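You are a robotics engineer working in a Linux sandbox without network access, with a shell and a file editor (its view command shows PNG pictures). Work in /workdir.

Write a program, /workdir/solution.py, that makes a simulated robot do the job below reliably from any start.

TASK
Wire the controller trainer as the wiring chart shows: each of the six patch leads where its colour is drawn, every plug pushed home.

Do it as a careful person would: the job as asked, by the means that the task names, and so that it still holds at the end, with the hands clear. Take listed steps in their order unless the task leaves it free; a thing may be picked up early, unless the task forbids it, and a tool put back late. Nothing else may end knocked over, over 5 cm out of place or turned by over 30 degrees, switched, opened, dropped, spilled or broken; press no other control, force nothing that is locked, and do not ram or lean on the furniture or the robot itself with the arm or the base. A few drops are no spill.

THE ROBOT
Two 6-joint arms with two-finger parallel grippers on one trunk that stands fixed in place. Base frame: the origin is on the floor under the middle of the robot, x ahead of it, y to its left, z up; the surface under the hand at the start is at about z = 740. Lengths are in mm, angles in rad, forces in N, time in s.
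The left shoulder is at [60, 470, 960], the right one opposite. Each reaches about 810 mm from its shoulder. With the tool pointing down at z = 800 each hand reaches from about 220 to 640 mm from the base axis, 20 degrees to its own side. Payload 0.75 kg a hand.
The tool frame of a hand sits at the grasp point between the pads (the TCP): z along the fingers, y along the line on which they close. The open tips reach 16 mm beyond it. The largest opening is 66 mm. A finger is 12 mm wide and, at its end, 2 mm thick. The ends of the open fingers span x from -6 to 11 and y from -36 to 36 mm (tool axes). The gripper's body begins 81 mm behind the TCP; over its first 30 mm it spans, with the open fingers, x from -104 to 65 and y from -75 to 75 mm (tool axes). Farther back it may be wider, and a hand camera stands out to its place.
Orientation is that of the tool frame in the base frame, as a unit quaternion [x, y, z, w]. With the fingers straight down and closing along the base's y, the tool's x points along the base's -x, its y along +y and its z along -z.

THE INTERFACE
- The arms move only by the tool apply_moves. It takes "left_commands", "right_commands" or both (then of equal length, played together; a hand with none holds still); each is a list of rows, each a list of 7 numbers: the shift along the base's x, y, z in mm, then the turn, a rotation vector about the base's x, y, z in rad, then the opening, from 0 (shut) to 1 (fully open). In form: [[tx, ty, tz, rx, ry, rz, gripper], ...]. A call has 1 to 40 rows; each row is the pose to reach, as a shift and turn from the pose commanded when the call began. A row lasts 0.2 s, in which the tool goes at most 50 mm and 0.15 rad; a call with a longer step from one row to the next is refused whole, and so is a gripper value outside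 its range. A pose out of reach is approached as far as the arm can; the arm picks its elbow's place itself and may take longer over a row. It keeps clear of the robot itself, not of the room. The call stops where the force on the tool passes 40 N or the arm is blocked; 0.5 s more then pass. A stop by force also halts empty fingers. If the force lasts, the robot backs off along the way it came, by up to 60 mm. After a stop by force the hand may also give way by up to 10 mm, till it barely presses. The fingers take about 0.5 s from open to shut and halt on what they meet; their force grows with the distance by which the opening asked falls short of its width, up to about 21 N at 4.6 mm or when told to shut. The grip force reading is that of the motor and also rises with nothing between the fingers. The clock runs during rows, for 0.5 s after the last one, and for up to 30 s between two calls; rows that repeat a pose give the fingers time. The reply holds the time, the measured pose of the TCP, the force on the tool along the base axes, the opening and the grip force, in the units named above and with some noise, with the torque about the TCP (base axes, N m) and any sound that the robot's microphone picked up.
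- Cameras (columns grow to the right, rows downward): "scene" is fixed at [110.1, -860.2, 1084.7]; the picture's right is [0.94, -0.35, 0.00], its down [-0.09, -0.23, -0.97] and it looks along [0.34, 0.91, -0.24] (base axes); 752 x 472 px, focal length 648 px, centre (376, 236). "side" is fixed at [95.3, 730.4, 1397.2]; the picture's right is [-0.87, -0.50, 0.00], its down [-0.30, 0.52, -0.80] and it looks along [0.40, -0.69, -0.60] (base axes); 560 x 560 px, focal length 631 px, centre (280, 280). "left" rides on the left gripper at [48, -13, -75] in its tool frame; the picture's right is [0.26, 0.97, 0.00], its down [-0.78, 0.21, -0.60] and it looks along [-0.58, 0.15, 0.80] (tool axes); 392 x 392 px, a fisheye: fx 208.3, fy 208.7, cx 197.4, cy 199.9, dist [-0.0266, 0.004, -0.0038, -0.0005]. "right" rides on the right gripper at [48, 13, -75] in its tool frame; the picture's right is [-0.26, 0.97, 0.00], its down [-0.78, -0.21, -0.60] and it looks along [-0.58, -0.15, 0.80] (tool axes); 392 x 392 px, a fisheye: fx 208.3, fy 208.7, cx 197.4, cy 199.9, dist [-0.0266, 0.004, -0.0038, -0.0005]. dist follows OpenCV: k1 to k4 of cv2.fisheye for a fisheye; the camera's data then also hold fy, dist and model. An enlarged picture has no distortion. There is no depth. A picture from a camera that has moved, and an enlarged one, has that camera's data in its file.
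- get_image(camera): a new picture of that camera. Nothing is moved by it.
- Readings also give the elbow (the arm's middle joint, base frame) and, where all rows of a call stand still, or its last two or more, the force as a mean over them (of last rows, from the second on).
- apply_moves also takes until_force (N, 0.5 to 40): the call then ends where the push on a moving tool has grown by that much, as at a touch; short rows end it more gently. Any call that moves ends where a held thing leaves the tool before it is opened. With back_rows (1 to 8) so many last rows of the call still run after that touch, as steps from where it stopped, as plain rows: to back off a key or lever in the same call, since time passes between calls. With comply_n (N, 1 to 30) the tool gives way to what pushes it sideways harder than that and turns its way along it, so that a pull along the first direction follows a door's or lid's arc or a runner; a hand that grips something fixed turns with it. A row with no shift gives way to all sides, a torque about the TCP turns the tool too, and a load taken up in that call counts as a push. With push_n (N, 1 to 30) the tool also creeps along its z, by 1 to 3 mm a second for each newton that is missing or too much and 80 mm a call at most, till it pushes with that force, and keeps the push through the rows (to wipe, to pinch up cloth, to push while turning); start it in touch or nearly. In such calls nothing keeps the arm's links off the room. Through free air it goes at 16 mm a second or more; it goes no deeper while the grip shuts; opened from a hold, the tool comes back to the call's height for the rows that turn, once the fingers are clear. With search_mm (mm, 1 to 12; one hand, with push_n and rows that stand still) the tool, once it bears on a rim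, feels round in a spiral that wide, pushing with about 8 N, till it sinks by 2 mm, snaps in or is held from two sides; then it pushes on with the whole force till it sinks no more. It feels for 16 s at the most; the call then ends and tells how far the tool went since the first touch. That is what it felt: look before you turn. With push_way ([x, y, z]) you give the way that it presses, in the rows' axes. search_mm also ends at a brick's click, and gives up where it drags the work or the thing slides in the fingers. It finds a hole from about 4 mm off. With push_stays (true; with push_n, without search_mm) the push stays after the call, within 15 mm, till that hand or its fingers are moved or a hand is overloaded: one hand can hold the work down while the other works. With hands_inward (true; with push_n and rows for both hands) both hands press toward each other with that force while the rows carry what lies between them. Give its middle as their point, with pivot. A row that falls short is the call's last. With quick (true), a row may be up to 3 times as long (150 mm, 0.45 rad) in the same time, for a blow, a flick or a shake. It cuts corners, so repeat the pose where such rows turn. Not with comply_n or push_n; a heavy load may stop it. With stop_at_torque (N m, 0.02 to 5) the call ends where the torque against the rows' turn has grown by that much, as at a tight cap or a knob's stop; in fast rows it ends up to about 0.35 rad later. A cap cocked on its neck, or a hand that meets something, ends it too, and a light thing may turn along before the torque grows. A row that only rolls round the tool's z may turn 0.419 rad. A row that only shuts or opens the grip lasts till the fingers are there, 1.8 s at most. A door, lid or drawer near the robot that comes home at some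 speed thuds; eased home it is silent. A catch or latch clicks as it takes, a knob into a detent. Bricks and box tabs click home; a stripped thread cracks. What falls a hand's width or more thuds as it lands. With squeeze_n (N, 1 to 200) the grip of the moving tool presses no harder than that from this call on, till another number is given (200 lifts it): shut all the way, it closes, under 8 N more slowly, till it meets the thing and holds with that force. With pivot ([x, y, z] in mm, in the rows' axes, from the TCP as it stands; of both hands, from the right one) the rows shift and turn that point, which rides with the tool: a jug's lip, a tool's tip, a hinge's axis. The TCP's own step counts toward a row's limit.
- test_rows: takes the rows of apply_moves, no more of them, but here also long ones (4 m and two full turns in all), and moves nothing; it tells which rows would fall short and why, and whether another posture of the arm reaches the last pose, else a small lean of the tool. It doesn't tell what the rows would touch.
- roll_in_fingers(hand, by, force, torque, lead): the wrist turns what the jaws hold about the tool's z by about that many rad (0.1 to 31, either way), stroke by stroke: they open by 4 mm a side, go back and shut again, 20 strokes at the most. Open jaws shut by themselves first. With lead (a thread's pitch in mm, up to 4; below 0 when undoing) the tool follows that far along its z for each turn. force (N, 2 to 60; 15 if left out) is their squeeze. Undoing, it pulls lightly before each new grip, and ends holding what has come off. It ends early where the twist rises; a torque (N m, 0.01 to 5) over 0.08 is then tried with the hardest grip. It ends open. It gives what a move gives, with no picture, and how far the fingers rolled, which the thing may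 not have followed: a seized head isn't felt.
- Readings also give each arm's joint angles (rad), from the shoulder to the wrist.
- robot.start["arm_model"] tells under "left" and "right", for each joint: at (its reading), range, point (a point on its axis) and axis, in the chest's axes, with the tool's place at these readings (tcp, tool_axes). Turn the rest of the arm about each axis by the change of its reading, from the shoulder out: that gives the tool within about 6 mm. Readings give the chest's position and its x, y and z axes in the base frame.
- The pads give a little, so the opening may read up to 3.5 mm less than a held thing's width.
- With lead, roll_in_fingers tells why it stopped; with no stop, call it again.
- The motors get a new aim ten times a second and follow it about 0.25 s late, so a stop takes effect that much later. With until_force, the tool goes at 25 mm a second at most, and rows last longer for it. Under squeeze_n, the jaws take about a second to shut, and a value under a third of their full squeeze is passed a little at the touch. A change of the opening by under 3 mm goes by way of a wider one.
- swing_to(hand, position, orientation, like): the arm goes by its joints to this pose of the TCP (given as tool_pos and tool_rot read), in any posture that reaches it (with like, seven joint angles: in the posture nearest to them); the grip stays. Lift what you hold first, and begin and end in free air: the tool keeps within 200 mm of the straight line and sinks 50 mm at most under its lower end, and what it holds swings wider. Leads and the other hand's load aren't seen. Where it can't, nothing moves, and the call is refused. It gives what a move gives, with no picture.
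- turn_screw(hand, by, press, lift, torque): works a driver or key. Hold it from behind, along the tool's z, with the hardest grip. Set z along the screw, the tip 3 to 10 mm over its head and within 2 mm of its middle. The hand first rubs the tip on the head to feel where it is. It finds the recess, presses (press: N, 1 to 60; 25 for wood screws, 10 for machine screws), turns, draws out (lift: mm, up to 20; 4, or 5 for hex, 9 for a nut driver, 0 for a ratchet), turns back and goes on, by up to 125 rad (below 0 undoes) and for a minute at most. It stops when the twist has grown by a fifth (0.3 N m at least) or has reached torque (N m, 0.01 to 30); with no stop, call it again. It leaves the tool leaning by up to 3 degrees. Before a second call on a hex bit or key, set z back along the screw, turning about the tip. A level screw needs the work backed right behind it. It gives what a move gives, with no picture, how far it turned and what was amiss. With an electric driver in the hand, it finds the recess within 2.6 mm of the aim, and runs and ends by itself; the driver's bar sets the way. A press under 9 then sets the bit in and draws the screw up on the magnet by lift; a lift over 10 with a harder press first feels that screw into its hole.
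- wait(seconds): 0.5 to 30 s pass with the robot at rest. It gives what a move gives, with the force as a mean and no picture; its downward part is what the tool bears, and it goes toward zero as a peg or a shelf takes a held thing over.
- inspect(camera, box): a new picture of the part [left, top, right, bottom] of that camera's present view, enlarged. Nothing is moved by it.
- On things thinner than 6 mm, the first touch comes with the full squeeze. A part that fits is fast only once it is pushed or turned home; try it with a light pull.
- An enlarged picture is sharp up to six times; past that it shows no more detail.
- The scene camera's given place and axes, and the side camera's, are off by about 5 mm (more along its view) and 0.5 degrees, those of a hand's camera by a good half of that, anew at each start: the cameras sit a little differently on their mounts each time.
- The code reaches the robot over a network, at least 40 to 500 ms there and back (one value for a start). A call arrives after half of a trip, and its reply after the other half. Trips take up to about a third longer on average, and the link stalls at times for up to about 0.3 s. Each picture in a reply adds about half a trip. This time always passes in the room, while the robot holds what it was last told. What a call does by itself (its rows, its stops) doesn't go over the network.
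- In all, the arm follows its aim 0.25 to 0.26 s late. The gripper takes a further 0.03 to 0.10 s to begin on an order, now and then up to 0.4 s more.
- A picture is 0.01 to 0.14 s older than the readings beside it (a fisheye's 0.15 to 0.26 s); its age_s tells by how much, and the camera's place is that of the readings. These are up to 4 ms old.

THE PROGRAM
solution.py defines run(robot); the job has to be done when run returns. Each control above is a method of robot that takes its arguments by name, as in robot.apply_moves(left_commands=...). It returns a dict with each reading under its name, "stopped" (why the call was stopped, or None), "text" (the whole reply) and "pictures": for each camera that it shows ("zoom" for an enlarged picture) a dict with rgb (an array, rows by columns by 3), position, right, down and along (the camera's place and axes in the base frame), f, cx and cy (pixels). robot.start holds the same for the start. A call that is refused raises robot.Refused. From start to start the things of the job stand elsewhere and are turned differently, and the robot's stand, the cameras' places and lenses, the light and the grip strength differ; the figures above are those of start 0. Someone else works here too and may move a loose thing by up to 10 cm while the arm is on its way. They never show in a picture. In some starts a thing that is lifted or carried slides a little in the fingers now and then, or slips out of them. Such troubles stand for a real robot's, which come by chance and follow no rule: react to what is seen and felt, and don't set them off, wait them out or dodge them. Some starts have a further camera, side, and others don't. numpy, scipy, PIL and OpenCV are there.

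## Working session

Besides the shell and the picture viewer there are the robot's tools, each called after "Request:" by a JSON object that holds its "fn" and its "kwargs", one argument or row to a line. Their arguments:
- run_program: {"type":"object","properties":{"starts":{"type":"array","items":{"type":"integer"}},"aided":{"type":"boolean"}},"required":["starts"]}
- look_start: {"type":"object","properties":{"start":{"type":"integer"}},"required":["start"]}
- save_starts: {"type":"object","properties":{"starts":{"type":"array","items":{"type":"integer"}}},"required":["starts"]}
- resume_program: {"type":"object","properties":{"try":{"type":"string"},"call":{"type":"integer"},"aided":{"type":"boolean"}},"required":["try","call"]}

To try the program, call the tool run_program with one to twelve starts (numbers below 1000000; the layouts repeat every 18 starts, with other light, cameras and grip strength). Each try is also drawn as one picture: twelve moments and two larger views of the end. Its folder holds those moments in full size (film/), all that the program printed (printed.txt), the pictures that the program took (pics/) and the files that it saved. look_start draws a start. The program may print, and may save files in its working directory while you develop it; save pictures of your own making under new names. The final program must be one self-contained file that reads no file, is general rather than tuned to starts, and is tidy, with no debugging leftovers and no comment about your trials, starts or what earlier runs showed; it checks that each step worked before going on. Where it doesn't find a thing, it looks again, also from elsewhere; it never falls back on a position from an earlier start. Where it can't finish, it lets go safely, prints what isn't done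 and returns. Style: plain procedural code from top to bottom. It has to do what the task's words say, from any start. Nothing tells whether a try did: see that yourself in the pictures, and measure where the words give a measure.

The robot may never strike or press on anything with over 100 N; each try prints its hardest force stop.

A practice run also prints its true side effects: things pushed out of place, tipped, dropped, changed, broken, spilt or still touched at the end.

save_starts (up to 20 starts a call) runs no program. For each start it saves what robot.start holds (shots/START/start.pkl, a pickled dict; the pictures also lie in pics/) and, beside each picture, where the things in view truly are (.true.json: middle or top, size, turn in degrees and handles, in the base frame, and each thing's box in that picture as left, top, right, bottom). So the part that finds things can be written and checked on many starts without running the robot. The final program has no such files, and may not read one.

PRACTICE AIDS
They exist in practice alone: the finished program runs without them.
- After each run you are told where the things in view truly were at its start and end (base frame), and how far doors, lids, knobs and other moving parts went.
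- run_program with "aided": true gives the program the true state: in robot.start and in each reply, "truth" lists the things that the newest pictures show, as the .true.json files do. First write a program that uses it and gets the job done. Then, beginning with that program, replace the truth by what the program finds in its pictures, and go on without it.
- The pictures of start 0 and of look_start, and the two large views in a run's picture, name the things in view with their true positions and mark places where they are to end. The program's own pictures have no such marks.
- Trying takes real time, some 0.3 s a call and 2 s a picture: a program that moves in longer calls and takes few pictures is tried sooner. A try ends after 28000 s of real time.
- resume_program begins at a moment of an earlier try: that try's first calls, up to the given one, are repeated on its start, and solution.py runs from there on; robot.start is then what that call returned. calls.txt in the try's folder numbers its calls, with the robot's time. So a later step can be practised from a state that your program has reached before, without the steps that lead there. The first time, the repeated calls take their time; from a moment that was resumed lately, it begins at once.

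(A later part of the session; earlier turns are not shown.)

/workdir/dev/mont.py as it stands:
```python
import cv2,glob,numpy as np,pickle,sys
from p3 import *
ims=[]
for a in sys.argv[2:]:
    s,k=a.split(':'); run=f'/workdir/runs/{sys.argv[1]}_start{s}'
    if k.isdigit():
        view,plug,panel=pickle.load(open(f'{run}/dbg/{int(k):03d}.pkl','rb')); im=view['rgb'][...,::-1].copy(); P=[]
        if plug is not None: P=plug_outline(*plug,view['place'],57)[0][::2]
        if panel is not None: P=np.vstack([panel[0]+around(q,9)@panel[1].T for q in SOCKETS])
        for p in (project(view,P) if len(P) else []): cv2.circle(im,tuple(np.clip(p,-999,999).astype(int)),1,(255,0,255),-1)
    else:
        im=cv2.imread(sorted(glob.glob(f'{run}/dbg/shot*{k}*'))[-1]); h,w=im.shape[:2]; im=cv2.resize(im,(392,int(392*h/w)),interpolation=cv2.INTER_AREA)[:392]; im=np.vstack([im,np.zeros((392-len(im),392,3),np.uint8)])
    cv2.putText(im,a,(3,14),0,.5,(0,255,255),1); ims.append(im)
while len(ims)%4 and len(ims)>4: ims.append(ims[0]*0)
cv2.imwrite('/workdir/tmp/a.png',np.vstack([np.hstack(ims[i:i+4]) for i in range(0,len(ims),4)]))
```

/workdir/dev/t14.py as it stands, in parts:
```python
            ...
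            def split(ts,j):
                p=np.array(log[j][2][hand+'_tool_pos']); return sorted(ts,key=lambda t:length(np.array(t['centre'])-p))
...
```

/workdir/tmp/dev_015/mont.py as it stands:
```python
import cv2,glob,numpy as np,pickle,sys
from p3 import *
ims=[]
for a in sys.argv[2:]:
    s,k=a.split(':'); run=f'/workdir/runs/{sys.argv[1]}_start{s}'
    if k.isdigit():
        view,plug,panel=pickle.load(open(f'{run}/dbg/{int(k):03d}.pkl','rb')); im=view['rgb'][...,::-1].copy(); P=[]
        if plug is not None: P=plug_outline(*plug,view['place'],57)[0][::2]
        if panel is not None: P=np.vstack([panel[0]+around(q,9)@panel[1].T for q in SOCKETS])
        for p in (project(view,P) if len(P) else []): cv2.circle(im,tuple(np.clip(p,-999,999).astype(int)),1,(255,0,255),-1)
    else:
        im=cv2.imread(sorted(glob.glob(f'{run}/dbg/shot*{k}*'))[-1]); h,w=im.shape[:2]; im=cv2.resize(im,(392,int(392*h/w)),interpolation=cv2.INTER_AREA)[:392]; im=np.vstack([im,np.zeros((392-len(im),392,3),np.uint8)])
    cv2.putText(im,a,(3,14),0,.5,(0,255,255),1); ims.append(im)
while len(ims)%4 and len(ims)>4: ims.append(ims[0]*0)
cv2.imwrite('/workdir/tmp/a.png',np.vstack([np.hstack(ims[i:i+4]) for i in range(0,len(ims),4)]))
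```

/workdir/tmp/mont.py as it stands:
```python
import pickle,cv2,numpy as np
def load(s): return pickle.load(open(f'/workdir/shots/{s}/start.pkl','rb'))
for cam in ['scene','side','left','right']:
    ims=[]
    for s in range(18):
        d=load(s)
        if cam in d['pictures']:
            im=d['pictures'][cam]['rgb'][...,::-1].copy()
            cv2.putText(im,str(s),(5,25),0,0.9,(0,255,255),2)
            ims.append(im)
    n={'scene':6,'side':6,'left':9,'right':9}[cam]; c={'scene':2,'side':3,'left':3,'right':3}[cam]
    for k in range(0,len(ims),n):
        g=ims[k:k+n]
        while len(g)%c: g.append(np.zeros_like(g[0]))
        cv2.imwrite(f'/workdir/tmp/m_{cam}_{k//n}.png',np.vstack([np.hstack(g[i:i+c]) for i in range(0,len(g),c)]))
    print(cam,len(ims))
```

```bash
cd /workdir/runs; d=$(ls -d 02*start24 | tail -1); echo $d; sed 's/  */ /g; s/\[ /[/g' $d/log.txt | cut -c1-260
```

```text
020_start24
[2 594s #1] socket 0.47 1.7 [0.9 -0.6 0.2] [-0.1 0.1 -0.1]
[3 594s #2] standing first 3 (3.0, 1)
[4 594s #3] standing first 3 (3.0, 1)
[5 597s] closed 11.6 (3.3, 2)
[9 602s] repress (1.3, 1) NOTE (13, [-0.9, -0.1, -0.7]) NOTE (17, [-1.0, -0.1, -1.5]) NOTE (21, [-1.4, -0.1, -2.6]) NOTE (0, [-1.4, 0.9, -2.2])
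[11 605s] pull4 (2.0, 3) NOTE (-4, [0.0, 0.5, 0.5]) NOTE (0, [0.3, 0.4, 0.8])
[15 610s] repress (1.0, 2) NOTE (13, [-0.1, -0.2, -0.1]) NOTE (17, [-0.5, -0.8, -2.1]) NOTE (21, [-0.4, -1.2, -2.5]) NOTE (0, [-0.3, -0.3, -1.6])
[17 612s #4] standing again 3 (2.3, 2)
[18 612s #5] standing again 3 (2.3, 2)
[24 621s] out pop (19.7, 10) NOTE (np.float64(-12.0), [0.5, 0.6, 1.2]) NOTE (np.float64(-13.555555555555555), [0.6, 0.6, 1.6]) NOTE (np.float64(-15.11111111111111), [0.6, 1.1, 2.7]) NOTE (np.float64(-16.666666666666668), [5.0, 7.2, 25.4]) NOTE (0, [1.1, -0.2, 
[26 623s #6] socket 1.0 2.8 [0.7 -0.7 0.5] [-0.1 0.1 -0.2]
[27 623s #7] held 0.31 0.64 [22.7 5.1 33.9] 51.0 16.5 24
[29 626s #8] socket 1.0 3.7 [1.2 -0.6 0.6] [-0.1 0.2 -0.1]
[29 626s] aim 8 [1. -0.7 17.5]
[30 629s] aim 5 [0.7 0.9 5.4]
[31 630s] aim 4 [0.3 0.1 4.8]
[33 633s #9] sweep [-3.8 10.1 -2.9] [-1.1, 0.8, 2.1]
[35 636s #10] sweep [-2. -13.7 -1.4] [0.9, -0.5, 0.0]
[37 640s #11] sweep [6.2 11.3 -2.8] [0.9, 0.3, 2.4]
[39 642s #12] sweep [-0.5 4.8 -3.5] [-1.8, 0.5, 0.8]
[40 642s #13] socket 0.66 2.5 [1.2 -0.6 0.4] [0.1 0. -0.1]
[41 642s #14] held 0.55 0.61 [22.9 4.2 33.8] 51.8 13.1 24
[41 642s] slide [-0.6 4.8 -3.3] [-1.8, 0.5, 0.8] (12.0, 17)
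[43 646s] peck [-0.3 4.7 -5.8] (9.7, 16) NOTE (8, [-0.1, 0.3, -2.4]) NOTE (0, [0.1, 0.3, -2.4])
[48 653s] pressed (7.3, 19) NOTE (13, [0.1, -1.1, -1.4]) NOTE (17, [-0.1, -2.2, -2.2]) NOTE (21, [-0.1, -2.4, -2.6]) NOTE (25, [3.0, -6.7, -8.7]) NOTE (0, [3.6, -5.1, -7.9])
[50 654s #15] standing after 3 (9.3, 4)
[51 654s #16] standing after 3 (9.3, 4)
[57 661s] out (27.7, 14) NOTE (np.float64(-12.0), [3.5, 5.8, 12.1]) NOTE (np.float64(-13.555555555555555), [4.9, 7.1, 26.6]) NOTE (0, [1.3, 0.5, 19.4])
[59 663s #17] socket 0.97 3.5 [1.1 -0.5 0.2] [-0. 0.1 0. ]
[60 663s #18] held 0.5 0.65 [22.9 3.7 33.7] 52.2 11.0 24
[62 666s #19] socket 0.97 3.0 [0.9 -1. 0.3] [-0.2 0.3 0. ]
[62 666s] aim 8 [1.2 -1. 17.1]
[63 668s] aim 5 [0.2 0.6 5.6]
[65 671s #20] sweep [-8.2 18.9 -6.2] [2.1, 1.8, -0.8]
[67 674s #21] sweep [1.7 -19.9 -0.5] [-1.5, -1.6, 1.0]
[69 677s #22] sweep [4.5 17.1 -7.6] [2.2, 1.2, 0.8]
[71 680s #23] sweep [-0.8 -1. 2.8] [-1.4, -0.7, -0.3]
[72 680s #24] socket 0.97 3.6 [1.2 -0.8 0.4] [0. 0.3 -0.1]
[73 680s #25] held 0.3 0.76 [16.7 0.3 30. ] 52.4 1.3 24
[73 680s] contact 31.8 [3. 30.3 -0. ]
[73 680s] slide [6.8 -2.9 8.1] [-1.4, -0.7, -0.3] (23.7, 11)
[74 683s] slide [3.1 -1.1 -0.2] [-2.2, -1.2, -0.1] (16.0, 1)
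[75 685s] slide [1.3 -0.8 -1.9] [-1.0, 0.1, 0.4] (14.3, 1)
[76 687s] slide [0.5 -0.6 -2.4] [2.6, 0.7, 1.6] (13.7, 1)
[77 689s] slide [0.2 -0.7 -2.5] [0.0, -0.3, 2.7] (13.7, 1)
[80 693s] peck [-0.4 0.5 -2.5] (13.7, 1) NOTE (8, [-0.1, -0.2, -0.2]) NOTE (0, [0.1, -0.1, 0.1])
[83 697s #26] socket 0.94 2.5 [0.8 -0. 0.3] [0.2 -0.1 -0. ]
[83 697s] aim 8 [-0.2 2.5 6.5]
[84 699s] aim 5 [-0.9 -0.5 7.4]
[85 701s] aim 4 [0.9 -2.3 7.8]
[86 703s] aim 4 [0.5 -1.7 4.8]
[87 704s] aim 4 [0.3 -0.9 3.1]
[90 709s] peck miss [1.3 -2. -0.2] 10.5 drift [0. 0. 0.] NOTE [1.0, -1.8, 0.1] NOTE (7, [0.0, 0.2, -0.7]) NOTE (0, [0.1, 0.2, -0.4])
[91 709s #27] socket 0.97 2.4 [1. -0.3 0.3] [0.1 0. 0. ]
[92 709s #28] held 0.69 0.75 [16.7 -0. 30. ] 52.6 0.1 24
[92 709s] contact -0.5 [2. 1.2 0. ]
[95 714s #29] socket 0.94 2.4 [0.8 -0.3 0.3] [0.2 0.1 -0.2]
[95 714s] aim 8 [-0.3 -0.4 4.6]
[98 719s] peck miss [-2.7 -0. -4.3] 10.5 drift [0.2 0.1 -0.5] NOTE [1.9, -1.9, 5.6] NOTE (8, [-1.9, -4.7, -9.6]) NOTE (0, [-1.6, -4.3, -9.7])
[99 719s #30] socket 0.81 1.8 [1. -0.6 0.2] [-0.1 -0.1 -0.2]
[100 719s #31] held 0.68 0.68 [16.7 0.1 30. ] 52.5 0.3 24
[100 719s] contact -12.3 [-1.1 -13.4 0. ]
[103 723s #32] socket 0.94 2.5 [1.1 -0.2 0.3] [0.2 -0.2 -0.2]
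[103 723s] aim 8 [0.5 0.7 7.7]
[104 726s] aim 5 [-0.1 -1.2 8. ]
[105 727s] aim 4 [1.2 -1.9 9. ]
[106 729s] aim 4 [1.5 -0.8 4.8]
[107 731s] aim 4 [0.6 -0.7 3.2]
[110 735s] peck miss [2.1 -1.1 2.3] 10.7 drift [2. 0.8 -6.7] NOTE [2.1, -1.2, 2.4] NOTE (10, [0.1, -0.2, -0.4]) NOTE (0, [0.0, 0.0, -0.1])
[111 735s #33] socket 0.88 2.4 [0.9 -0.1 0.1] [0.2 -0.4 -0.1]
[112 735s #34] held 0.55 0.52 [16.6 -0.1 29.9] 52.6 0.0 24
[112 735s] contact 0.2 [2. 8.7 0. ]
[115 740s #35] socket 0.94 2.4 [1. -0.4 0.2] [0. 0.2 -0.1]
[115 740s] aim 8 [0.7 1.3 2.9]
[116 742s] aim 5 [-0.8 -0.4 3.6]
[117 744s] aim 4 [-1.3 -0.1 3.4]
[118 746s] aim 4 [-0. 0.2 4.1]
[121 750s] peck miss [-1.1 0. -5. ] 10.7 drift [-0.1 -0. 0.2] NOTE [1.2, -1.9, 3.2] NOTE (10, [-1.9, -3.7, -8.5]) NOTE (0, [-1.8, -2.3, -8.2])
[122 750s #36] socket 0.88 1.9 [1. -0.5 0.3] [-0. 0.1 -0.1]
[123 750s #37] held 0.59 0.61 [16.6 -0.1 29.9] 52.7 -0.6 24
[123 750s] contact -14.5 [-1.3 -16.6 0. ]
[126 755s #38] socket 1.0 2.7 [0.9 -0.3 0.1] [0.2 -0. -0.2]
[126 755s] aim 8 [-0.2 -0.6 9.9]
[127 757s] aim 5 [2.4 -0.8 10.5]
[128 759s] aim 4 [2. -1.1 7.9]
[129 761s] aim 4 [1.5 -1.5 4.3]
[130 762s] aim 4 [2.2 -1.3 4.7]
[133 767s] peck miss [2.3 -2.7 2.4] 10.7 drift [2. 0.8 -6.6] NOTE [2.7, -2.8, 2.5] NOTE (10, [0.0, -0.1, -0.3]) NOTE (0, [0.0, -0.3, -0.1])
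[134 767s #39] socket 0.91 2.5 [1.1 -0.4 0.3] [0.1 0.1 0. ]
[135 767s #40] held 0.58 0.57 [16.6 0.2 29.9] 52.5 1.1 24
[135 767s] contact -0.2 [2.8 10.8 0. ]
[136 770s] seat False
[138 771s #41] standing after 3 (-8.3, 90)
[139 771s #42] standing after 3 (-8.3, 90)
[142 774s] closed 0.0 (-8.3, 90)
[146 780s] repress (-8.3, 90) NOTE (13, [-2.0, -1.7, -6.5]) NOTE (17, [-4.6, 0.9, -7.8]) NOTE (21, [-4.4, 0.6, -8.0]) NOTE (0, [-3.3, 0.8, -6.8])
[148 782s] pull4 (-8.3, 90) NOTE (-4, [2.4, -0.7, 1.3]) NOTE (0, [2.8, -1.0, 1.3])
[152 788s] repress (-8.3, 90) NOTE (13, [-1.5, -0.8, -2.9]) NOTE (17, [-4.9, 1.8, -3.8]) NOTE (21, [-4.4, 1.0, -3.9]) NOTE (0, [-3.3, 0.8, -3.3])
[154 789s #43] standing again 3 (-8.3, 90)
[155 789s #44] standing again 3 (-8.3, 90)
```

```bash
cd /workdir/dev; python mont.py 020 24:2 24:3 24:7 24:9 24:10 24:12 24:14 24:16 24:18 24:21 24:23 24:25
```

```text
(no output)
```

View /workdir/tmp/a.png

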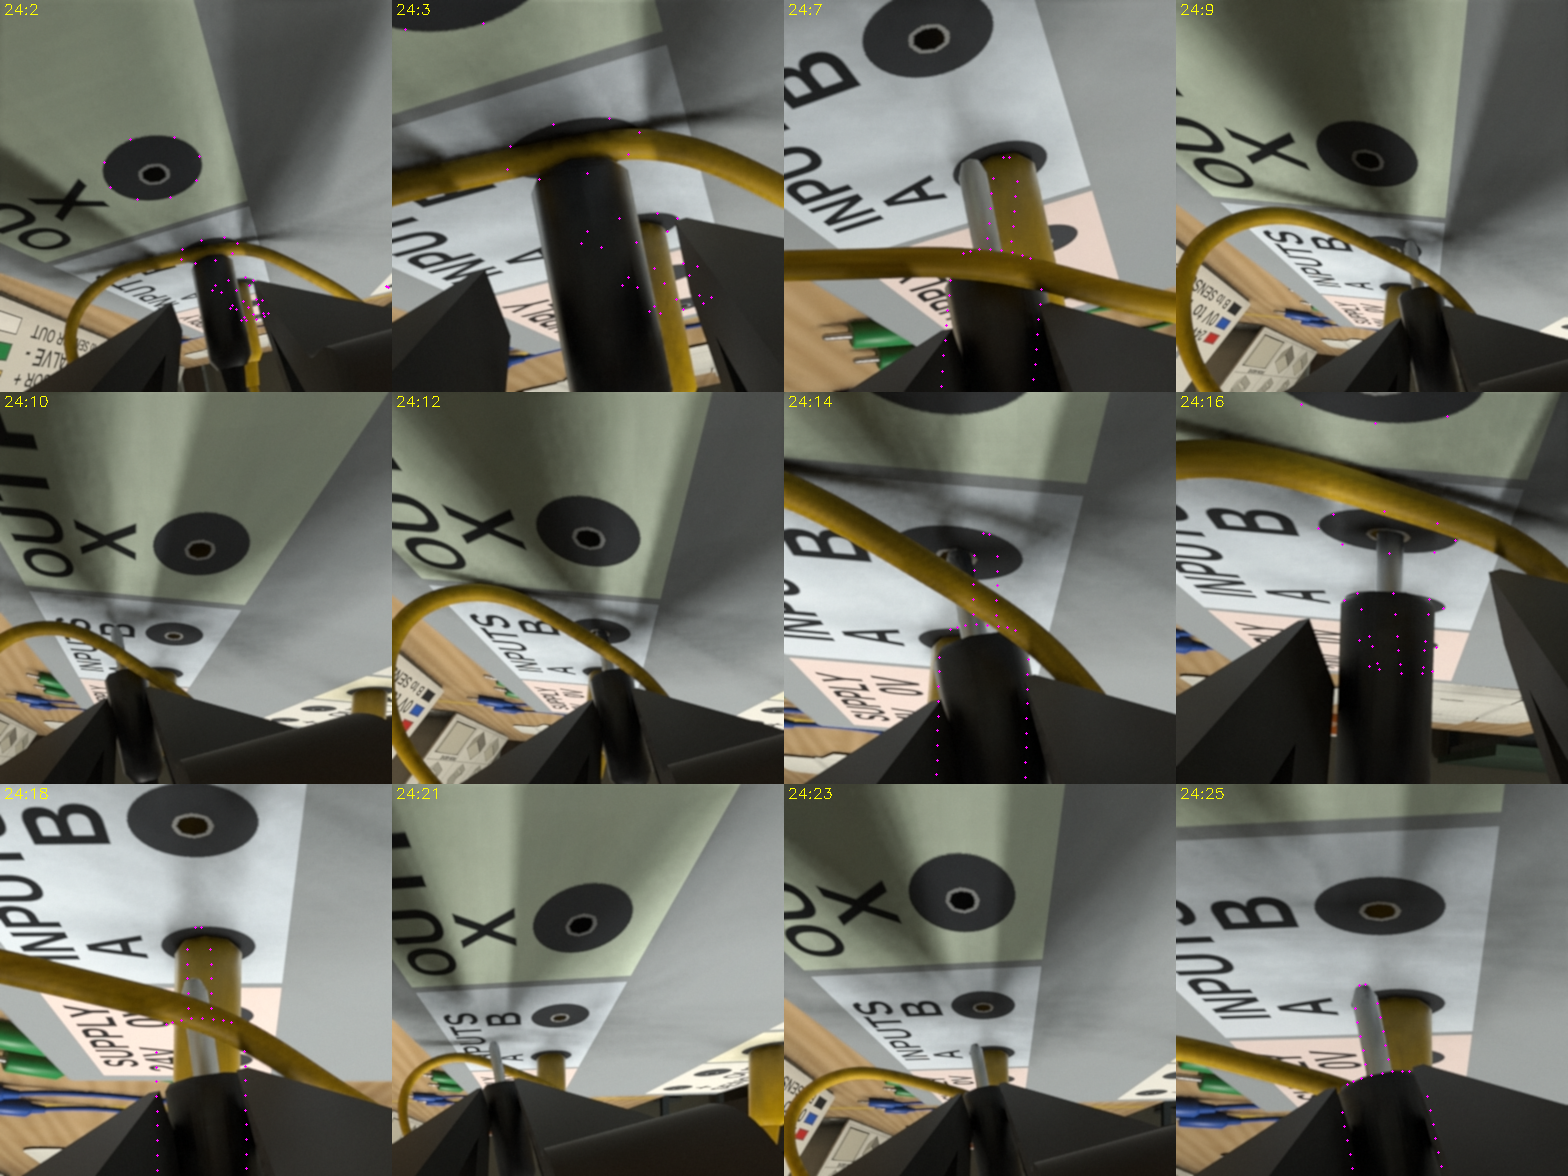

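```bash
cd /workdir/dev; python - <<'E'
import glob,re,numpy as np
v=[]
for f in glob.glob('/workdir/runs/019_start*/log.txt'):
    for l in open(f):
        if '] held' in l:
            x=list(map(float,re.findall(r'-?\d+\.?\d*',l.split('] held')[1].split('NOTE')[0])))
            if max(x[0]+.25,x[1])>.6: v.append((x[6],x[3],x[0],x[1],int(f.split('start')[1][:2]),int(l.split('#')[1].split(']')[0])))
v=np.array(v); print(len(v),np.percentile(abs(v[:,0]),[50,90,99]),np.percentile(abs(v[:,1]),[50,90,99]))
np.set_printoptions(suppress=True); print(v[(abs(v[:,0])>4.5)|(abs(v[:,1])>3.5)])
E
cat undefined.py | head -30; sed -n 1,60p v13.py
```

```text
678 [0.6   1.7   4.023] [0.5 1.5 2.6]
[[  6.1    3.3    0.44   0.66  35.   151.  ]
 [  6.3    3.4    0.76   0.76  35.   153.  ]
 [  5.6    3.1    0.82   0.87  35.   155.  ]
 [  5.9    3.2    0.74   0.82  35.   158.  ]
 [  4.8    2.7    0.8    0.86  35.   161.  ]
 [  4.7    2.5    0.8    0.84  35.   164.  ]]
import sys,dis,builtins,types,importlib
mod=importlib.import_module(sys.argv[1])
def walk(code):
    for i in dis.get_instructions(code):
        if i.opname in('LOAD_GLOBAL',): yield code.co_name,i.argval
    for c in code.co_consts:
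        if isinstance(c,types.CodeType): yield from walk(c)
used=set()
for n,f in list(vars(mod).items()):
    f=getattr(f,'__wrapped__',f)
    if isinstance(f,types.FunctionType) and ('workdir' in f.__code__.co_filename):
        for fn,name in walk(f.__code__):
            used.add(name)
            if name not in f.__globals__ and not hasattr(builtins,name): print('undefined',n,name)
print('unused:',[n for n in vars(mod) if n not in used and not n.startswith('__')])
import p6,p5,p1,sys,glob
from p6 import *
from v3 import truth
from fake import Fake
import pickle,time
np.set_printoptions(precision=0,suppress=True,linewidth=170)
W={'red': [0, 6], 'blue': [1, 9], 'yellow': [2, 8], 'black': [3, 7], 'white': [4, 11], 'green': [5, 10]}
out=[]
def find(c,n):
    view_spot(body(state['loose'][c][0]),170); return state['loose'][c]
p6.find_plugs=find; p5.look=lambda h,p:None; p5.note_cables=lambda *a:None
p6.confirm_plug=lambda h,c,p,k=False:p
p6.see_held=lambda h,held,k:held; p6.see_socket=lambda *a:True; p6.check_trainer=lambda o:True
p6.width=lambda h: state['gap'][h] or 11
def press(h,f): p1.press(h,[1]); state['heard']='snap' if f[0]>0 else 'pop'
p6.press=press
def logger(*a,**k):
    n=[x for x in state['note'] if isinstance(x,str)]; state['note'].clear(); out.extend(x.replace('joint path ','JP') for x in n)
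    if a[0]=='move': out.append(f'M{a[1][0]}{a[2][0]:.0f}>{on_panel(a[3])[:2].round().astype(int).tolist()}@{a[4]:.0f}v{len(a[5])}'.replace(' ','') if a[1] else 'M-')
    if a[0]=='bearing': out.append(f'={a[2]}{a[1][0]}({a[3]}@{a[4]:.0f})')
    if a[0] in('tow','trouble','lost','regrasp None','unplug'): out.append(a[0])
class R(Fake):
    Refused=KeyError
    def read(s): return dict(Fake.read(s),left_ft_force=[0,0,0],right_ft_force=[0,0,0])
    def apply_moves(s,**kw):
        for k,rows in kw.items():
            r=np.vstack([np.zeros(7),rows]); assert length(np.diff(r[:,:3],axis=0)).max()<50 and max(length(turn_of(turn(b[3:6])@turn(a[3:6]).T)) for a,b in zip(r,r[1:]))<.15
        return Fake.apply_moves(s,**kw)
    def __getattr__(s,n): return lambda *a,**k:None
for s in map(int,sys.argv[1:]):
    views,st=pickle.load(open(f'/workdir/runs/012_start{s}/views.pkl','rb')); rb=R(pickle.load(open(f'/workdir/shots/{s}/start.pkl','rb'))); begin(rb); state.update({k:st[k] for k in('panel','offsets','pattern')}); state.update(logger=logger,reading=rb.read(),edge=max(st['panel'][0][0]-200,185))
    m,a=locate_chart(views[5]); state['chart']=(m+a@CHART_MIDDLE,a,CHART_HALF); state['loose']={}
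    for v in views:
        if v['axes'][2,2]<-.6:
            d=rays(v,np.array([196.,196])); note_cables(v,v['place']+d*(744-v['place'][2])/d[2],190)
    for t in truth(s):
        pin=about_z(np.radians(t['yaw']+90))[:,0]; state['loose'].setdefault(t['name'].split()[0],[]).append((np.array(t['centre'])+28.5*pin,pin))
    state['loose']['white']=[(p[0]+[20,-100,0],p[1]) for p in state['loose']['red']]
    t=time.time(); print('start',s,st['panel'][0],round(np.degrees(heading(st['panel'][1][:,0]))),len(state['cables']))
    for c in ('yellow','black','blue','white','red','green'):
        out.clear(); wire(c,W[c]); state['cables']=state['cables'][state['cables'][:,2]!=list(COLOURS).index(c)]
        print('  ',c,' '.join(out),'' if all(x in state['seated'] for x in W[c]) else 'FAIL')
    out.clear(); del state['seated'][10]; state['picks']={}; start_over(W['green']); print('   undo',' '.join(out))
    print('  ',round(time.time()-t),'s cpu',round(rb.rows*.2),'s rows')
```

```bash
cd /workdir/dev; wc -l p?.py; cat p1.py
```

```text
  415 p1.py
  209 p2.py
  146 p3.py
   56 p4.py
  401 p5.py
  418 p6.py
 1645 total
"""Wires the controller trainer with six patch leads, as its wiring chart shows."""
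import functools
import itertools
from typing import NamedTuple

import cv2
import numpy as np
from scipy.optimize import least_squares, linear_sum_assignment
from scipy.spatial import KDTree
from scipy.spatial.transform import Rotation

UP = np.array([0.0, 0.0, 1.0])
FLAT = np.array([1.0, 1.0, 0.0])
SIDE = {"left": 1, "right": -1}
OTHER = {"left": "right", "right": "left"}
OPENING = 66.0

JOINT_LOW = np.array([-1.9, -1.7, 0.45, -2.95, 0.2, -2.95])
JOINT_HIGH = np.array([1.9, 1.17, 3.0, 2.95, 2.13, 2.95])
FRICTION = np.array([0.002, 0.015, 0.005, 0.002, 0.002, 0.002])  # lag of each joint behind its aim
STIFFNESS = np.array([250, 215, 480, 63, 250, 10])  # N m for each rad that a joint is held off its aim
UPPER_ARM, ELBOW_BEND, FOREARM, HAND_LENGTH = 305.85, 0.196, 300.0, 199.7
FINGER = ((-3, 9, 2.5, 16), (-9, 14, 7, -2), (-14, 18, 12, -18), (-19, 23, 17, -35), (-28, 31, 21, -58),
          (-22, 22, 21, -75))  # sections: least x, greatest x, thickness, z
TIPS = 20  # so many of the hand's points lie on the ends of the fingers

TABLE_Z, TRAINER_HEIGHT = 740.0, 50.0
TRAINER_MIDDLE, TRAINER_HALF = np.array([6.5, 0, -25]), np.array([94.5, 134, 25])
RING = 9.0
# Sockets in the panel's frame: the far row from left to right, then the near row.
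SOCKETS = np.array([[x, (2.5 - column) * 42, 0] for x in (46.0, -46.0) for column in range(6)])
CHART_SCALE, CHART_LEAN = 1.03, np.radians(60)
CHART_MIDDLE, CHART_HALF = np.array([-14, 0, -10]), np.array([158, 218, 14])  # the sheet, from its drawing

PLUG = np.array([(0, 0.7), (2, 1.6), (13.99, 1.6), (14, 5.2), (15, 6.05), (44, 6.05), (47, 3.8), (57, 2.6)])  # radius by length
PIN = 14  # how deep a plug's tip is in the panel when it is home
WOOD = (0.14, -0.24, 2.4)  # tints of the table
# The leads against the wood: red less green, blue less green, least and greatest lightness.
COLOURS = {"red": (0.75, 0.13, -0.6, 0.3), "blue": (-0.52, 0.72, -0.6, 0.3), "yellow": (0.05, -0.82, -0.5, 0.4),
           "black": (-0.11, 0.15, -2, -0.3), "white": (-0.12, 0.15, 0.08, 2), "green": (-0.78, -0.23, -0.6, 0.3)}
PAD, GRIP_AT = np.array([0.4, 0, 11]), 35  # where the pads grip: in the tool frame, and from the plug's tip
READY_ANGLE = np.radians(51)  # between the fingers and the pin
READY_ANGLES = READY_ANGLE + np.radians([-15, -10, -5, 0, 5, 11])
GRASP_GAP, RELEASE_GAP = 26.0, 23.0
SLACK = 235  # how far from its seated plug a lead's other end can lie undisturbed
TRAIL = 290  # how far a loose plug trails behind the carried end of its lead
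LANE = -145  # where a lead is drawn past the trainer's front, in the panel's frame
DETOURS = ((0, 0), (0, -60), (50, 0), (0, 60), (0, -120), (50, 60), (110, 0), (-40, 0), (110, -80), (110, 80), (-80, 0),
           (-80, 60), (180, 0))  # of a path: upward, and away from the robot
STEP = 1.5  # mm for each pixel of a top view
TIME_LIMIT = 2300

state = {}
#DEBUG
def log(*a, **k):
    if state.get('logger'): state['logger'](*a, **k)
#END


# ---------------------------------------------------------------- geometry

def length(v):
    return np.sqrt(np.square(v).sum(-1))


def unit(v):
    return np.asarray(v, float) / (length(v)[..., None] + 1e-12)


def turn(vector):
    return cv2.Rodrigues(np.array(vector, float))[0]


def turn_of(matrix):
    return Rotation.from_matrix(matrix).as_rotvec()


def turn_onto(a, b):
    """The least turn that takes direction a to direction b."""
    normal = np.cross(a, b)
    return turn(unit(normal) * np.arctan2(length(normal), a @ b))


def about_z(a):
    c, s = np.cos(a), np.sin(a)
    return np.array([[c, -s, 0], [s, c, 0], [0, 0, 1]])


def about_y(a):
    c, s = np.cos(a), np.sin(a)
    return np.array([[c, 0, s], [0, 1, 0], [-s, 0, c]])


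def wrap(a):
    return (a + np.pi) % (2 * np.pi) - np.pi


def heading(v):
    return np.arctan2(v[1], v[0])


def box_distance(points, half):
    outside = np.abs(points) - half
    return length(np.maximum(outside, 0)) + np.minimum(outside.max(-1), 0)


# ---------------------------------------------------------------- the arms

def shoulder(hand):
    return np.array([60.0, 470.0 * SIDE[hand], 960.0])


def arm_links(hand, q):
    """Elbow, wrist and tool axes at these joint angles."""
    s = -SIDE[hand]
    waist = about_z(s * q[0])
    elbow = shoulder(hand) + UPPER_ARM * (waist @ about_y(q[1] + ELBOW_BEND))[:, 2]
    forearm = waist @ about_y(q[1] + q[2])
    axes = forearm @ about_z(s * q[3]) @ about_y(q[4]) @ about_z(s * q[5])
    return elbow, elbow + FOREARM * forearm[:, 2], axes


def forward(hand, q):
    _, wrist, axes = arm_links(hand, q)
    return wrist + HAND_LENGTH * axes[:, 2], axes


def arm_angles(hand, point, lever):
    """The angles of waist, shoulder and elbow that bring the end of a lever on the forearm to a point, or near it."""
    d, link = point - shoulder(hand), np.hypot(lever[0], lever[2])
    out = np.sqrt(max(d[0] ** 2 + d[1] ** 2 - lever[1] ** 2, 1))
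    span = np.clip(np.hypot(out, d[2]), abs(UPPER_ARM - link) + 50, UPPER_ARM + link - 0.1)
    lift = np.arccos((UPPER_ARM ** 2 + span ** 2 - link ** 2) / (2 * UPPER_ARM * span))
    bend = np.arccos((UPPER_ARM ** 2 + link ** 2 - span ** 2) / (2 * UPPER_ARM * link))
    return np.array([SIDE[hand] * (np.arctan2(lever[1], out) - heading(d)), np.arctan2(out, d[2]) - lift - ELBOW_BEND,
                     np.pi - bend + ELBOW_BEND - np.arctan2(lever[0], lever[2])])


def inverse(hand, place, axes, like=None):
    """Joint angles for a tool pose, or as near as the arm reaches: with the wrist bent forward, or nearest to like."""
    s = -SIDE[hand]
    q = arm_angles(hand, place - HAND_LENGTH * axes[:, 2], FOREARM * UP)
    m = (about_z(s * q[0]) @ about_y(q[1] + q[2])).T @ axes
    wrist = np.array([s * np.arctan2(m[1, 2], m[0, 2]), np.arccos(np.clip(m[2, 2], -1, 1)),
                      s * np.arctan2(m[2, 1], -m[2, 0])])
    if like is not None:
        options = [like[3:] + wrap(w - like[3:]) for w in (wrist, wrist * [1, -1, 1] + [np.pi, 0, np.pi])]
        wrist = min(options, key=lambda w: np.abs(w - like[3:]).sum())
    return np.r_[q, wrist]


def with_wrist(hand, place, wrist):
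    """Joint angles that bring the tool to a place, or near it, with the wrist's three joints as given."""
    lever = FOREARM * UP + HAND_LENGTH * (about_z(-SIDE[hand] * wrist[0]) @ about_y(wrist[1]))[:, 2]
    return np.r_[np.clip(arm_angles(hand, place, lever), JOINT_LOW[:3], JOINT_HIGH[:3]), wrist]


def joint_room(q):
    """How far these joint angles stay inside the range in which the arm works well."""
    bent_back = q[4] * np.sin(min(np.pi - abs(q[3]), np.pi / 2))  # distance from where the forearm's roll ends
    return min(np.minimum(q - JOINT_LOW, JOINT_HIGH - q).min(), bent_back - 0.13)


def read_pose(hand):
    reading = state["reading"]
    return np.array(reading[hand + "_tool_pos"]), Rotation.from_quat(reading[hand + "_tool_rot"]).as_matrix()


def read_joints(hand):
    return inverse(hand, *read_pose(hand), np.delete(state["reading"][hand + "_joint angles"], 2))


def joints(hand):
    """The joint angles as they truly are, by the calibration."""
    return read_joints(hand) + state["offsets"][hand][:6]


def pose(hand):
    return forward(hand, joints(hand))


def width(hand):
    return state["reading"][hand + "_gripper_width"]


# ---------------------------------------------------------------- keeping clear

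@functools.cache
def hand_points(hand, gap):
    """Points on the outside of the hand, in its tool frame, from the fingertips back."""
    sections = np.vstack([np.linspace(a, b, 4, endpoint=False) for a, b in zip(FINGER, FINGER[1:])])
    fingers = [(x, side * (gap / 2 + thick), z) for x0, x1, thick, z in sections for x in (x0, x1) for side in (1, -1)]
    rail = [(x, y, z) for x, z in ((-23, -77), (0, -77), (20, -77), (-23, -110), (20, -110)) for y in range(-75, 76, 15)]
    bracket = [(x, y, z) for x, z in ((-103, -93), (-118, -123), (-85, -102), (-66, -112), (-40, -105)) for y in (-21, 0, 21)]
    lens = [(x, y - 13 * SIDE[hand], z) for x, z in ((63, -83), (56, -70), (40, -75), (54, -95)) for y in (-13, 0, 13)]
    wrist = itertools.product((-35, 35), (-35, 35), (-140, -200))
    return np.array([*fingers, *rail, *bracket, *lens, *wrist], float)


def free_space(points):
    """Distance of points from the trainer, its seated plugs, the chart and the robot's own stand."""
    middle, axes = state["panel"]
    local = (points - middle) @ axes
    plugs = box_distance(local - SOCKETS[list(state["seated"]), None], [0, 0, 48]) - 6
    shoulders = [length((points - shoulder(hand)) * FLAT) - 100 + np.clip(points[:, 2] - 1000, 0, 50) for hand in SIDE]
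    middle, axes, half = state["chart"]
    return np.min([box_distance(local - TRAINER_MIDDLE, TRAINER_HALF), *plugs, box_distance((points - middle) @ axes, half),
                   box_distance(points - [-25, 0, 735], [200, 900, 100]), *shoulders], axis=0)


def table_z():
    return state["panel"][0][2] - TRAINER_HEIGHT


def arm_points(hand, q, gap):
    """Points on the hand and along the forearm at these joint angles."""
    elbow, wrist, axes = arm_links(hand, q)
    return wrist + (hand_points(hand, gap) + HAND_LENGTH * UP) @ axes.T, np.linspace(wrist, elbow, 8)[:4]


def clearance(hand, q, gap, skip=0):
    """How far the arm stays from everything known. The hand's first points are skipped, twice as many for the table."""
    points, forearm = arm_points(hand, q, gap)
    return min(free_space(points[skip:]).min(), points[2 * skip:, 2].min() - table_z(), free_space(forearm).min() - 40)


def among_arches(hand, q, gap):
    """How deep the hand reaches into the room where the cables of seated plugs may arch."""
    middle, axes = state["panel"]
    local = (arm_points(hand, q, gap)[0] - middle) @ axes
    return max([0] + [55 - box_distance(local - SOCKETS[socket], [0, 0, 75]).min() for socket in state["seated"]])


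def climb(hand, q, level):
    """Joint angles that lead straight up to a level. The tool keeps its lean as far as the wrist allows."""
    (place, axes), path = forward(hand, q), [q]
    for z in np.linspace(place[2], level, int((level - place[2]) / 20) + 2)[1:] if level > place[2] else []:
        wrist = inverse(hand, place * FLAT + z * UP, axes, path[-1])[3:]
        free = joint_room(np.r_[0, 0, 1, wrist]) > min(0, joint_room(q)) - 0.03
        path.append(with_wrist(hand, place * FLAT + z * UP, wrist if free else path[-1][3:]))
        axes = axes if free else forward(hand, path[-1])[1]
    return path


def plan_path(hand, goal, height, via):
    """Joint angles that lead up to a clear height, across by way of some points, and down to the goal."""
    start, gap = joints(hand), state["gap"][hand]
    needed = min(25, clearance(hand, start, gap) - 2, clearance(hand, goal, gap) - 2)
    brush = max(among_arches(hand, start, gap), among_arches(hand, goal, gap)) + 5
    level = max(height, min(forward(hand, q)[0][2] for q in (start, goal)))
    best = np.inf, None
    for rise, bow in DETOURS:
        up, down = (climb(hand, q, level + rise) for q in (start, goal))
        first, last = forward(hand, up[-1])[0], forward(hand, down[-1])[0]
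        points = np.array([first, *(np.add(via, [bow / 3, 0, rise]) if len(via) else [(first + last) / 2 + [bow, 0, 0]]), last])
        done = np.cumsum(np.r_[0, length(np.diff(points, axis=0)) + 1])[:, None]
        stations = np.c_[points, up[-1][3:] + (down[-1] - up[-1])[3:] * done / done[-1]]
        route = [point for a, b in zip(stations, stations[1:])
                 for point in np.linspace(a, b, int(max(length((b - a)[:3]) / 30, length((b - a)[3:]) / 0.16)) + 2)[1:]]
        path = up[1:] + [with_wrist(hand, point[:3], point[3:]) for point in route[:-1]] + down[::-1]
        fault = max(5 * max(0, needed - clearance(hand, q, gap)) + max(0, among_arches(hand, q, gap) - brush) for q in path)
        best = min(best, (fault + abs(rise) / 20, path), key=lambda option: option[0])
        if not fault:
            break
    if best[0] > 10: state['note'].append(f'joint path {best[0]:.0f}' + str([(forward(hand, q)[0].round().astype(int).tolist(), round(clearance(hand, q, gap)), round(clearance(hand, q, gap, 0) - free_space(arm_points(hand, q, gap)[1]).min() + 40), round(among_arches(hand, q, gap))) for q in [max(best[1], key=lambda q: 5 * max(0, needed - clearance(hand, q, gap)) + max(0, among_arches(hand, q, gap) - brush))]]).replace(' ', ''))#DBG
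    return np.array(best[1])


# ---------------------------------------------------------------- moving

def send(hand, aims, base=None, **options):
    """Plays tool poses, counted from the last aim or else from the pose that is read; tells whether all of them ran."""
    base = base or read_pose(hand)
    for first in range(0, len(aims), 40):
        part = aims[first:first + 40]
        rows = [np.r_[place - base[0], turn_of(axes @ base[1].T), state["gap"][hand] / OPENING].tolist()
                for place, axes in part]
        state["reading"] = state["robot"].apply_moves(**{hand + "_commands": rows}, **options)
        state["heard"] += state["reading"].get("heard", "")
        if state["reading"]["stopped"]:
            state["stirred"] |= not options
            return False
        base = part[-1]
    return True


def follow(hand, path, **options):
    """Runs through joint angles. Each joint is led by its friction, and let off at the end."""
    path = np.vstack([joints(hand), path]) - state["offsets"][hand][:6]
    led = path[1:] + FRICTION * np.clip(np.diff(path, axis=0) / 0.0005, -1, 1)
    corners = [path[0], *led, led[-1], led[-1], led[-1], path[-1]]
    aims = []
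    for a, b in zip(corners, corners[1:]):
        for steps in itertools.count(1):
            poses = [forward(hand, q) for q in np.linspace(a, b, steps + 1)]
            if all(length(p[0] - n[0]) < 45 and length(turn_of(p[1] @ n[1].T)) < 0.145 for p, n in zip(poses, poses[1:])):
                break
        aims += poses[1:]
    send(hand, aims, **options)


def glide(hand, place, axes=None, step=15.0, **options):
    """Moves the tool along a straight line; tells by how much it falls short."""
    p0, a0 = pose(hand)
    swing = np.zeros(3) if axes is None else turn_of(axes @ a0.T)
    path = [joints(hand)]
    for t in np.linspace(0, 1, int(length(place - p0) / step) + 2)[1:]:
        path.append(inverse(hand, p0 + t * (place - p0), turn(t * swing) @ a0, path[-1]))
    follow(hand, path[1:], **options)
    return length(pose(hand)[0] - place)


def press(hand, forces):
    """Pushes straight down with the pads, or pulls up, with one force after the other till a plug snaps in or comes out.

    The joints are soft, so each is aimed beyond its place by as much as its share of the load asks.
    """
    start, last = read_joints(hand), read_pose(hand)
    place, axes = last
    torques = np.array([(place + axes @ PAD - p - a @ PAD)[2] for p, a in (forward(hand, start + step) for step in np.eye(6) / 1000)])
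    state["heard"] = ""
    for force in (*forces, 0):
        if not force or "snap" not in state["heard"] and read_pose(hand)[0][2] < place[2] + PIN:
            q = inverse(hand, place * FLAT + read_pose(hand)[0] * UP, axes, start)
            aim = q + force * torques / STIFFNESS + FRICTION * np.clip(5 * force * torques, -1, 1)
            steps = np.linspace(inverse(hand, *last, start), aim, 3)[[1, 2, 2]]
            last = forward(hand, aim) if send(hand, [forward(hand, step) for step in steps], last) else read_pose(hand)
            state['note'].append((force, (read_pose(hand)[0] - place).round(1).tolist()))#DBG


def travel(hand, goal, height, via=()):
    """Takes the arm through free air to these joint angles; tells whether it got there."""
    for attempt in range(3):
        follow(hand, plan_path(hand, goal, height, () if attempt else via))
        (place, axes), (wanted, wanted_axes) = pose(hand), forward(hand, goal)
        if length(place - wanted) < 30 and length(turn_of(axes @ wanted_axes.T)) < 0.15:
            return True
    return False


def set_gap(hand, gap):
    state["gap"][hand] = gap
    send(hand, [read_pose(hand)] * 2)


def park(hand):
    """Takes a hand out of the way, high up before its own shoulder."""
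    goal = inverse(hand, shoulder(hand) + [270, -20 * SIDE[hand], 60], about_y(np.pi))
    if length(pose(hand)[0] - forward(hand, goal)[0]) > 40:
        travel(hand, goal, table_z() + 220)


# ---------------------------------------------------------------- pictures

def mount(hand, shift):
    """Place and axes (as columns: right, down, along) of a hand's camera in its tool frame."""
    swing = about_z(np.radians(-15 * SIDE[hand]))
    return swing @ [50.0, 0, -75] + shift, swing @ about_y(-0.6435) @ about_z(np.pi / 2)


def camera_pose(hand, read, offsets):
    place, axes = forward(hand, read + offsets[:6])
    eye, camera = mount(hand, offsets[6:])
    return place + axes @ eye, axes @ camera


def look(hand, points):
    """An enlarged picture from the hand's camera that just takes in these points."""
    place, axes = camera_pose(hand, read_joints(hand), state["offsets"][hand])
    centre, focus, size = state["lens"][hand]
    d = unit((points - place) @ axes)
    pixels = centre + focus * np.minimum(np.arccos(d[:, 2:]), 0.75) * unit(d[:, :2])
    half = np.clip(np.ptp(pixels, axis=0).max() / 2, size / 12, size / 3.6)
    middle = np.clip((pixels.min(0) + pixels.max(0)) / 2, half + size / 9, size - half - size / 9)
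    picture = state["robot"].inspect(camera=hand, box=[int(v) for v in np.r_[middle - half, middle + half]])
    picture = picture["pictures"]["zoom"]
    return dict(hand=hand, read=read_joints(hand), gap=width(hand), place=place, axes=axes, rgb=picture["rgb"],
                f=picture["f"], centre=np.array([picture["cx"], picture["cy"]]))


def around(point, radius):
    """Points on a level circle."""
    angles = np.arange(8) * np.pi / 4
    return point + radius * np.c_[np.cos(angles), np.sin(angles), 0 * angles]


def view_poses(hand, target, distance, slants=(0, 0.25, 0.5, 0.75)):
    """Joint angles from which the hand's camera looks down on a point, the handiest first."""
    eye, camera = mount(hand, 0)
    sight = camera @ unit([0, -0.22, 1])
    away = unit((target - shoulder(hand)) * FLAT)
    now, options = joints(hand), []
    for slant, spin in itertools.product(slants, np.arange(16) * np.pi / 8):
        line = np.sin(slant) * away - np.cos(slant) * UP
        axes = turn(line * spin) @ turn_onto(sight, line)
        q = inverse(hand, target - distance * line - axes @ eye, axes)
        if joint_room(q) > 0.1 and clearance(hand, q, OPENING) > 60:
            options.append((8 * slant + np.abs(q - now) @ [1, 1, 1, 0.5, 0.5, 0.5], q))
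    return [q for _, q in sorted(options, key=lambda option: option[0])]


def project(view, points):
    p = (points - view["place"]) @ view["axes"]
    return view["centre"] + view["f"] * p[..., :2] / np.maximum(p[..., 2:], 1e-3)


def rays(view, pixels):
    flat = (pixels - view["centre"]) / view["f"]
    return unit(np.concatenate([flat, np.ones_like(flat[..., :1])], -1) @ view["axes"].T)


def sample(image, pixels):
    """Image values at a two-dimensional array of pixel places."""
    p = np.clip(pixels - 0.5, -5, 5000).astype(np.float32)
    return cv2.remap(image, p[..., 0], p[..., 1], cv2.INTER_LINEAR)
```

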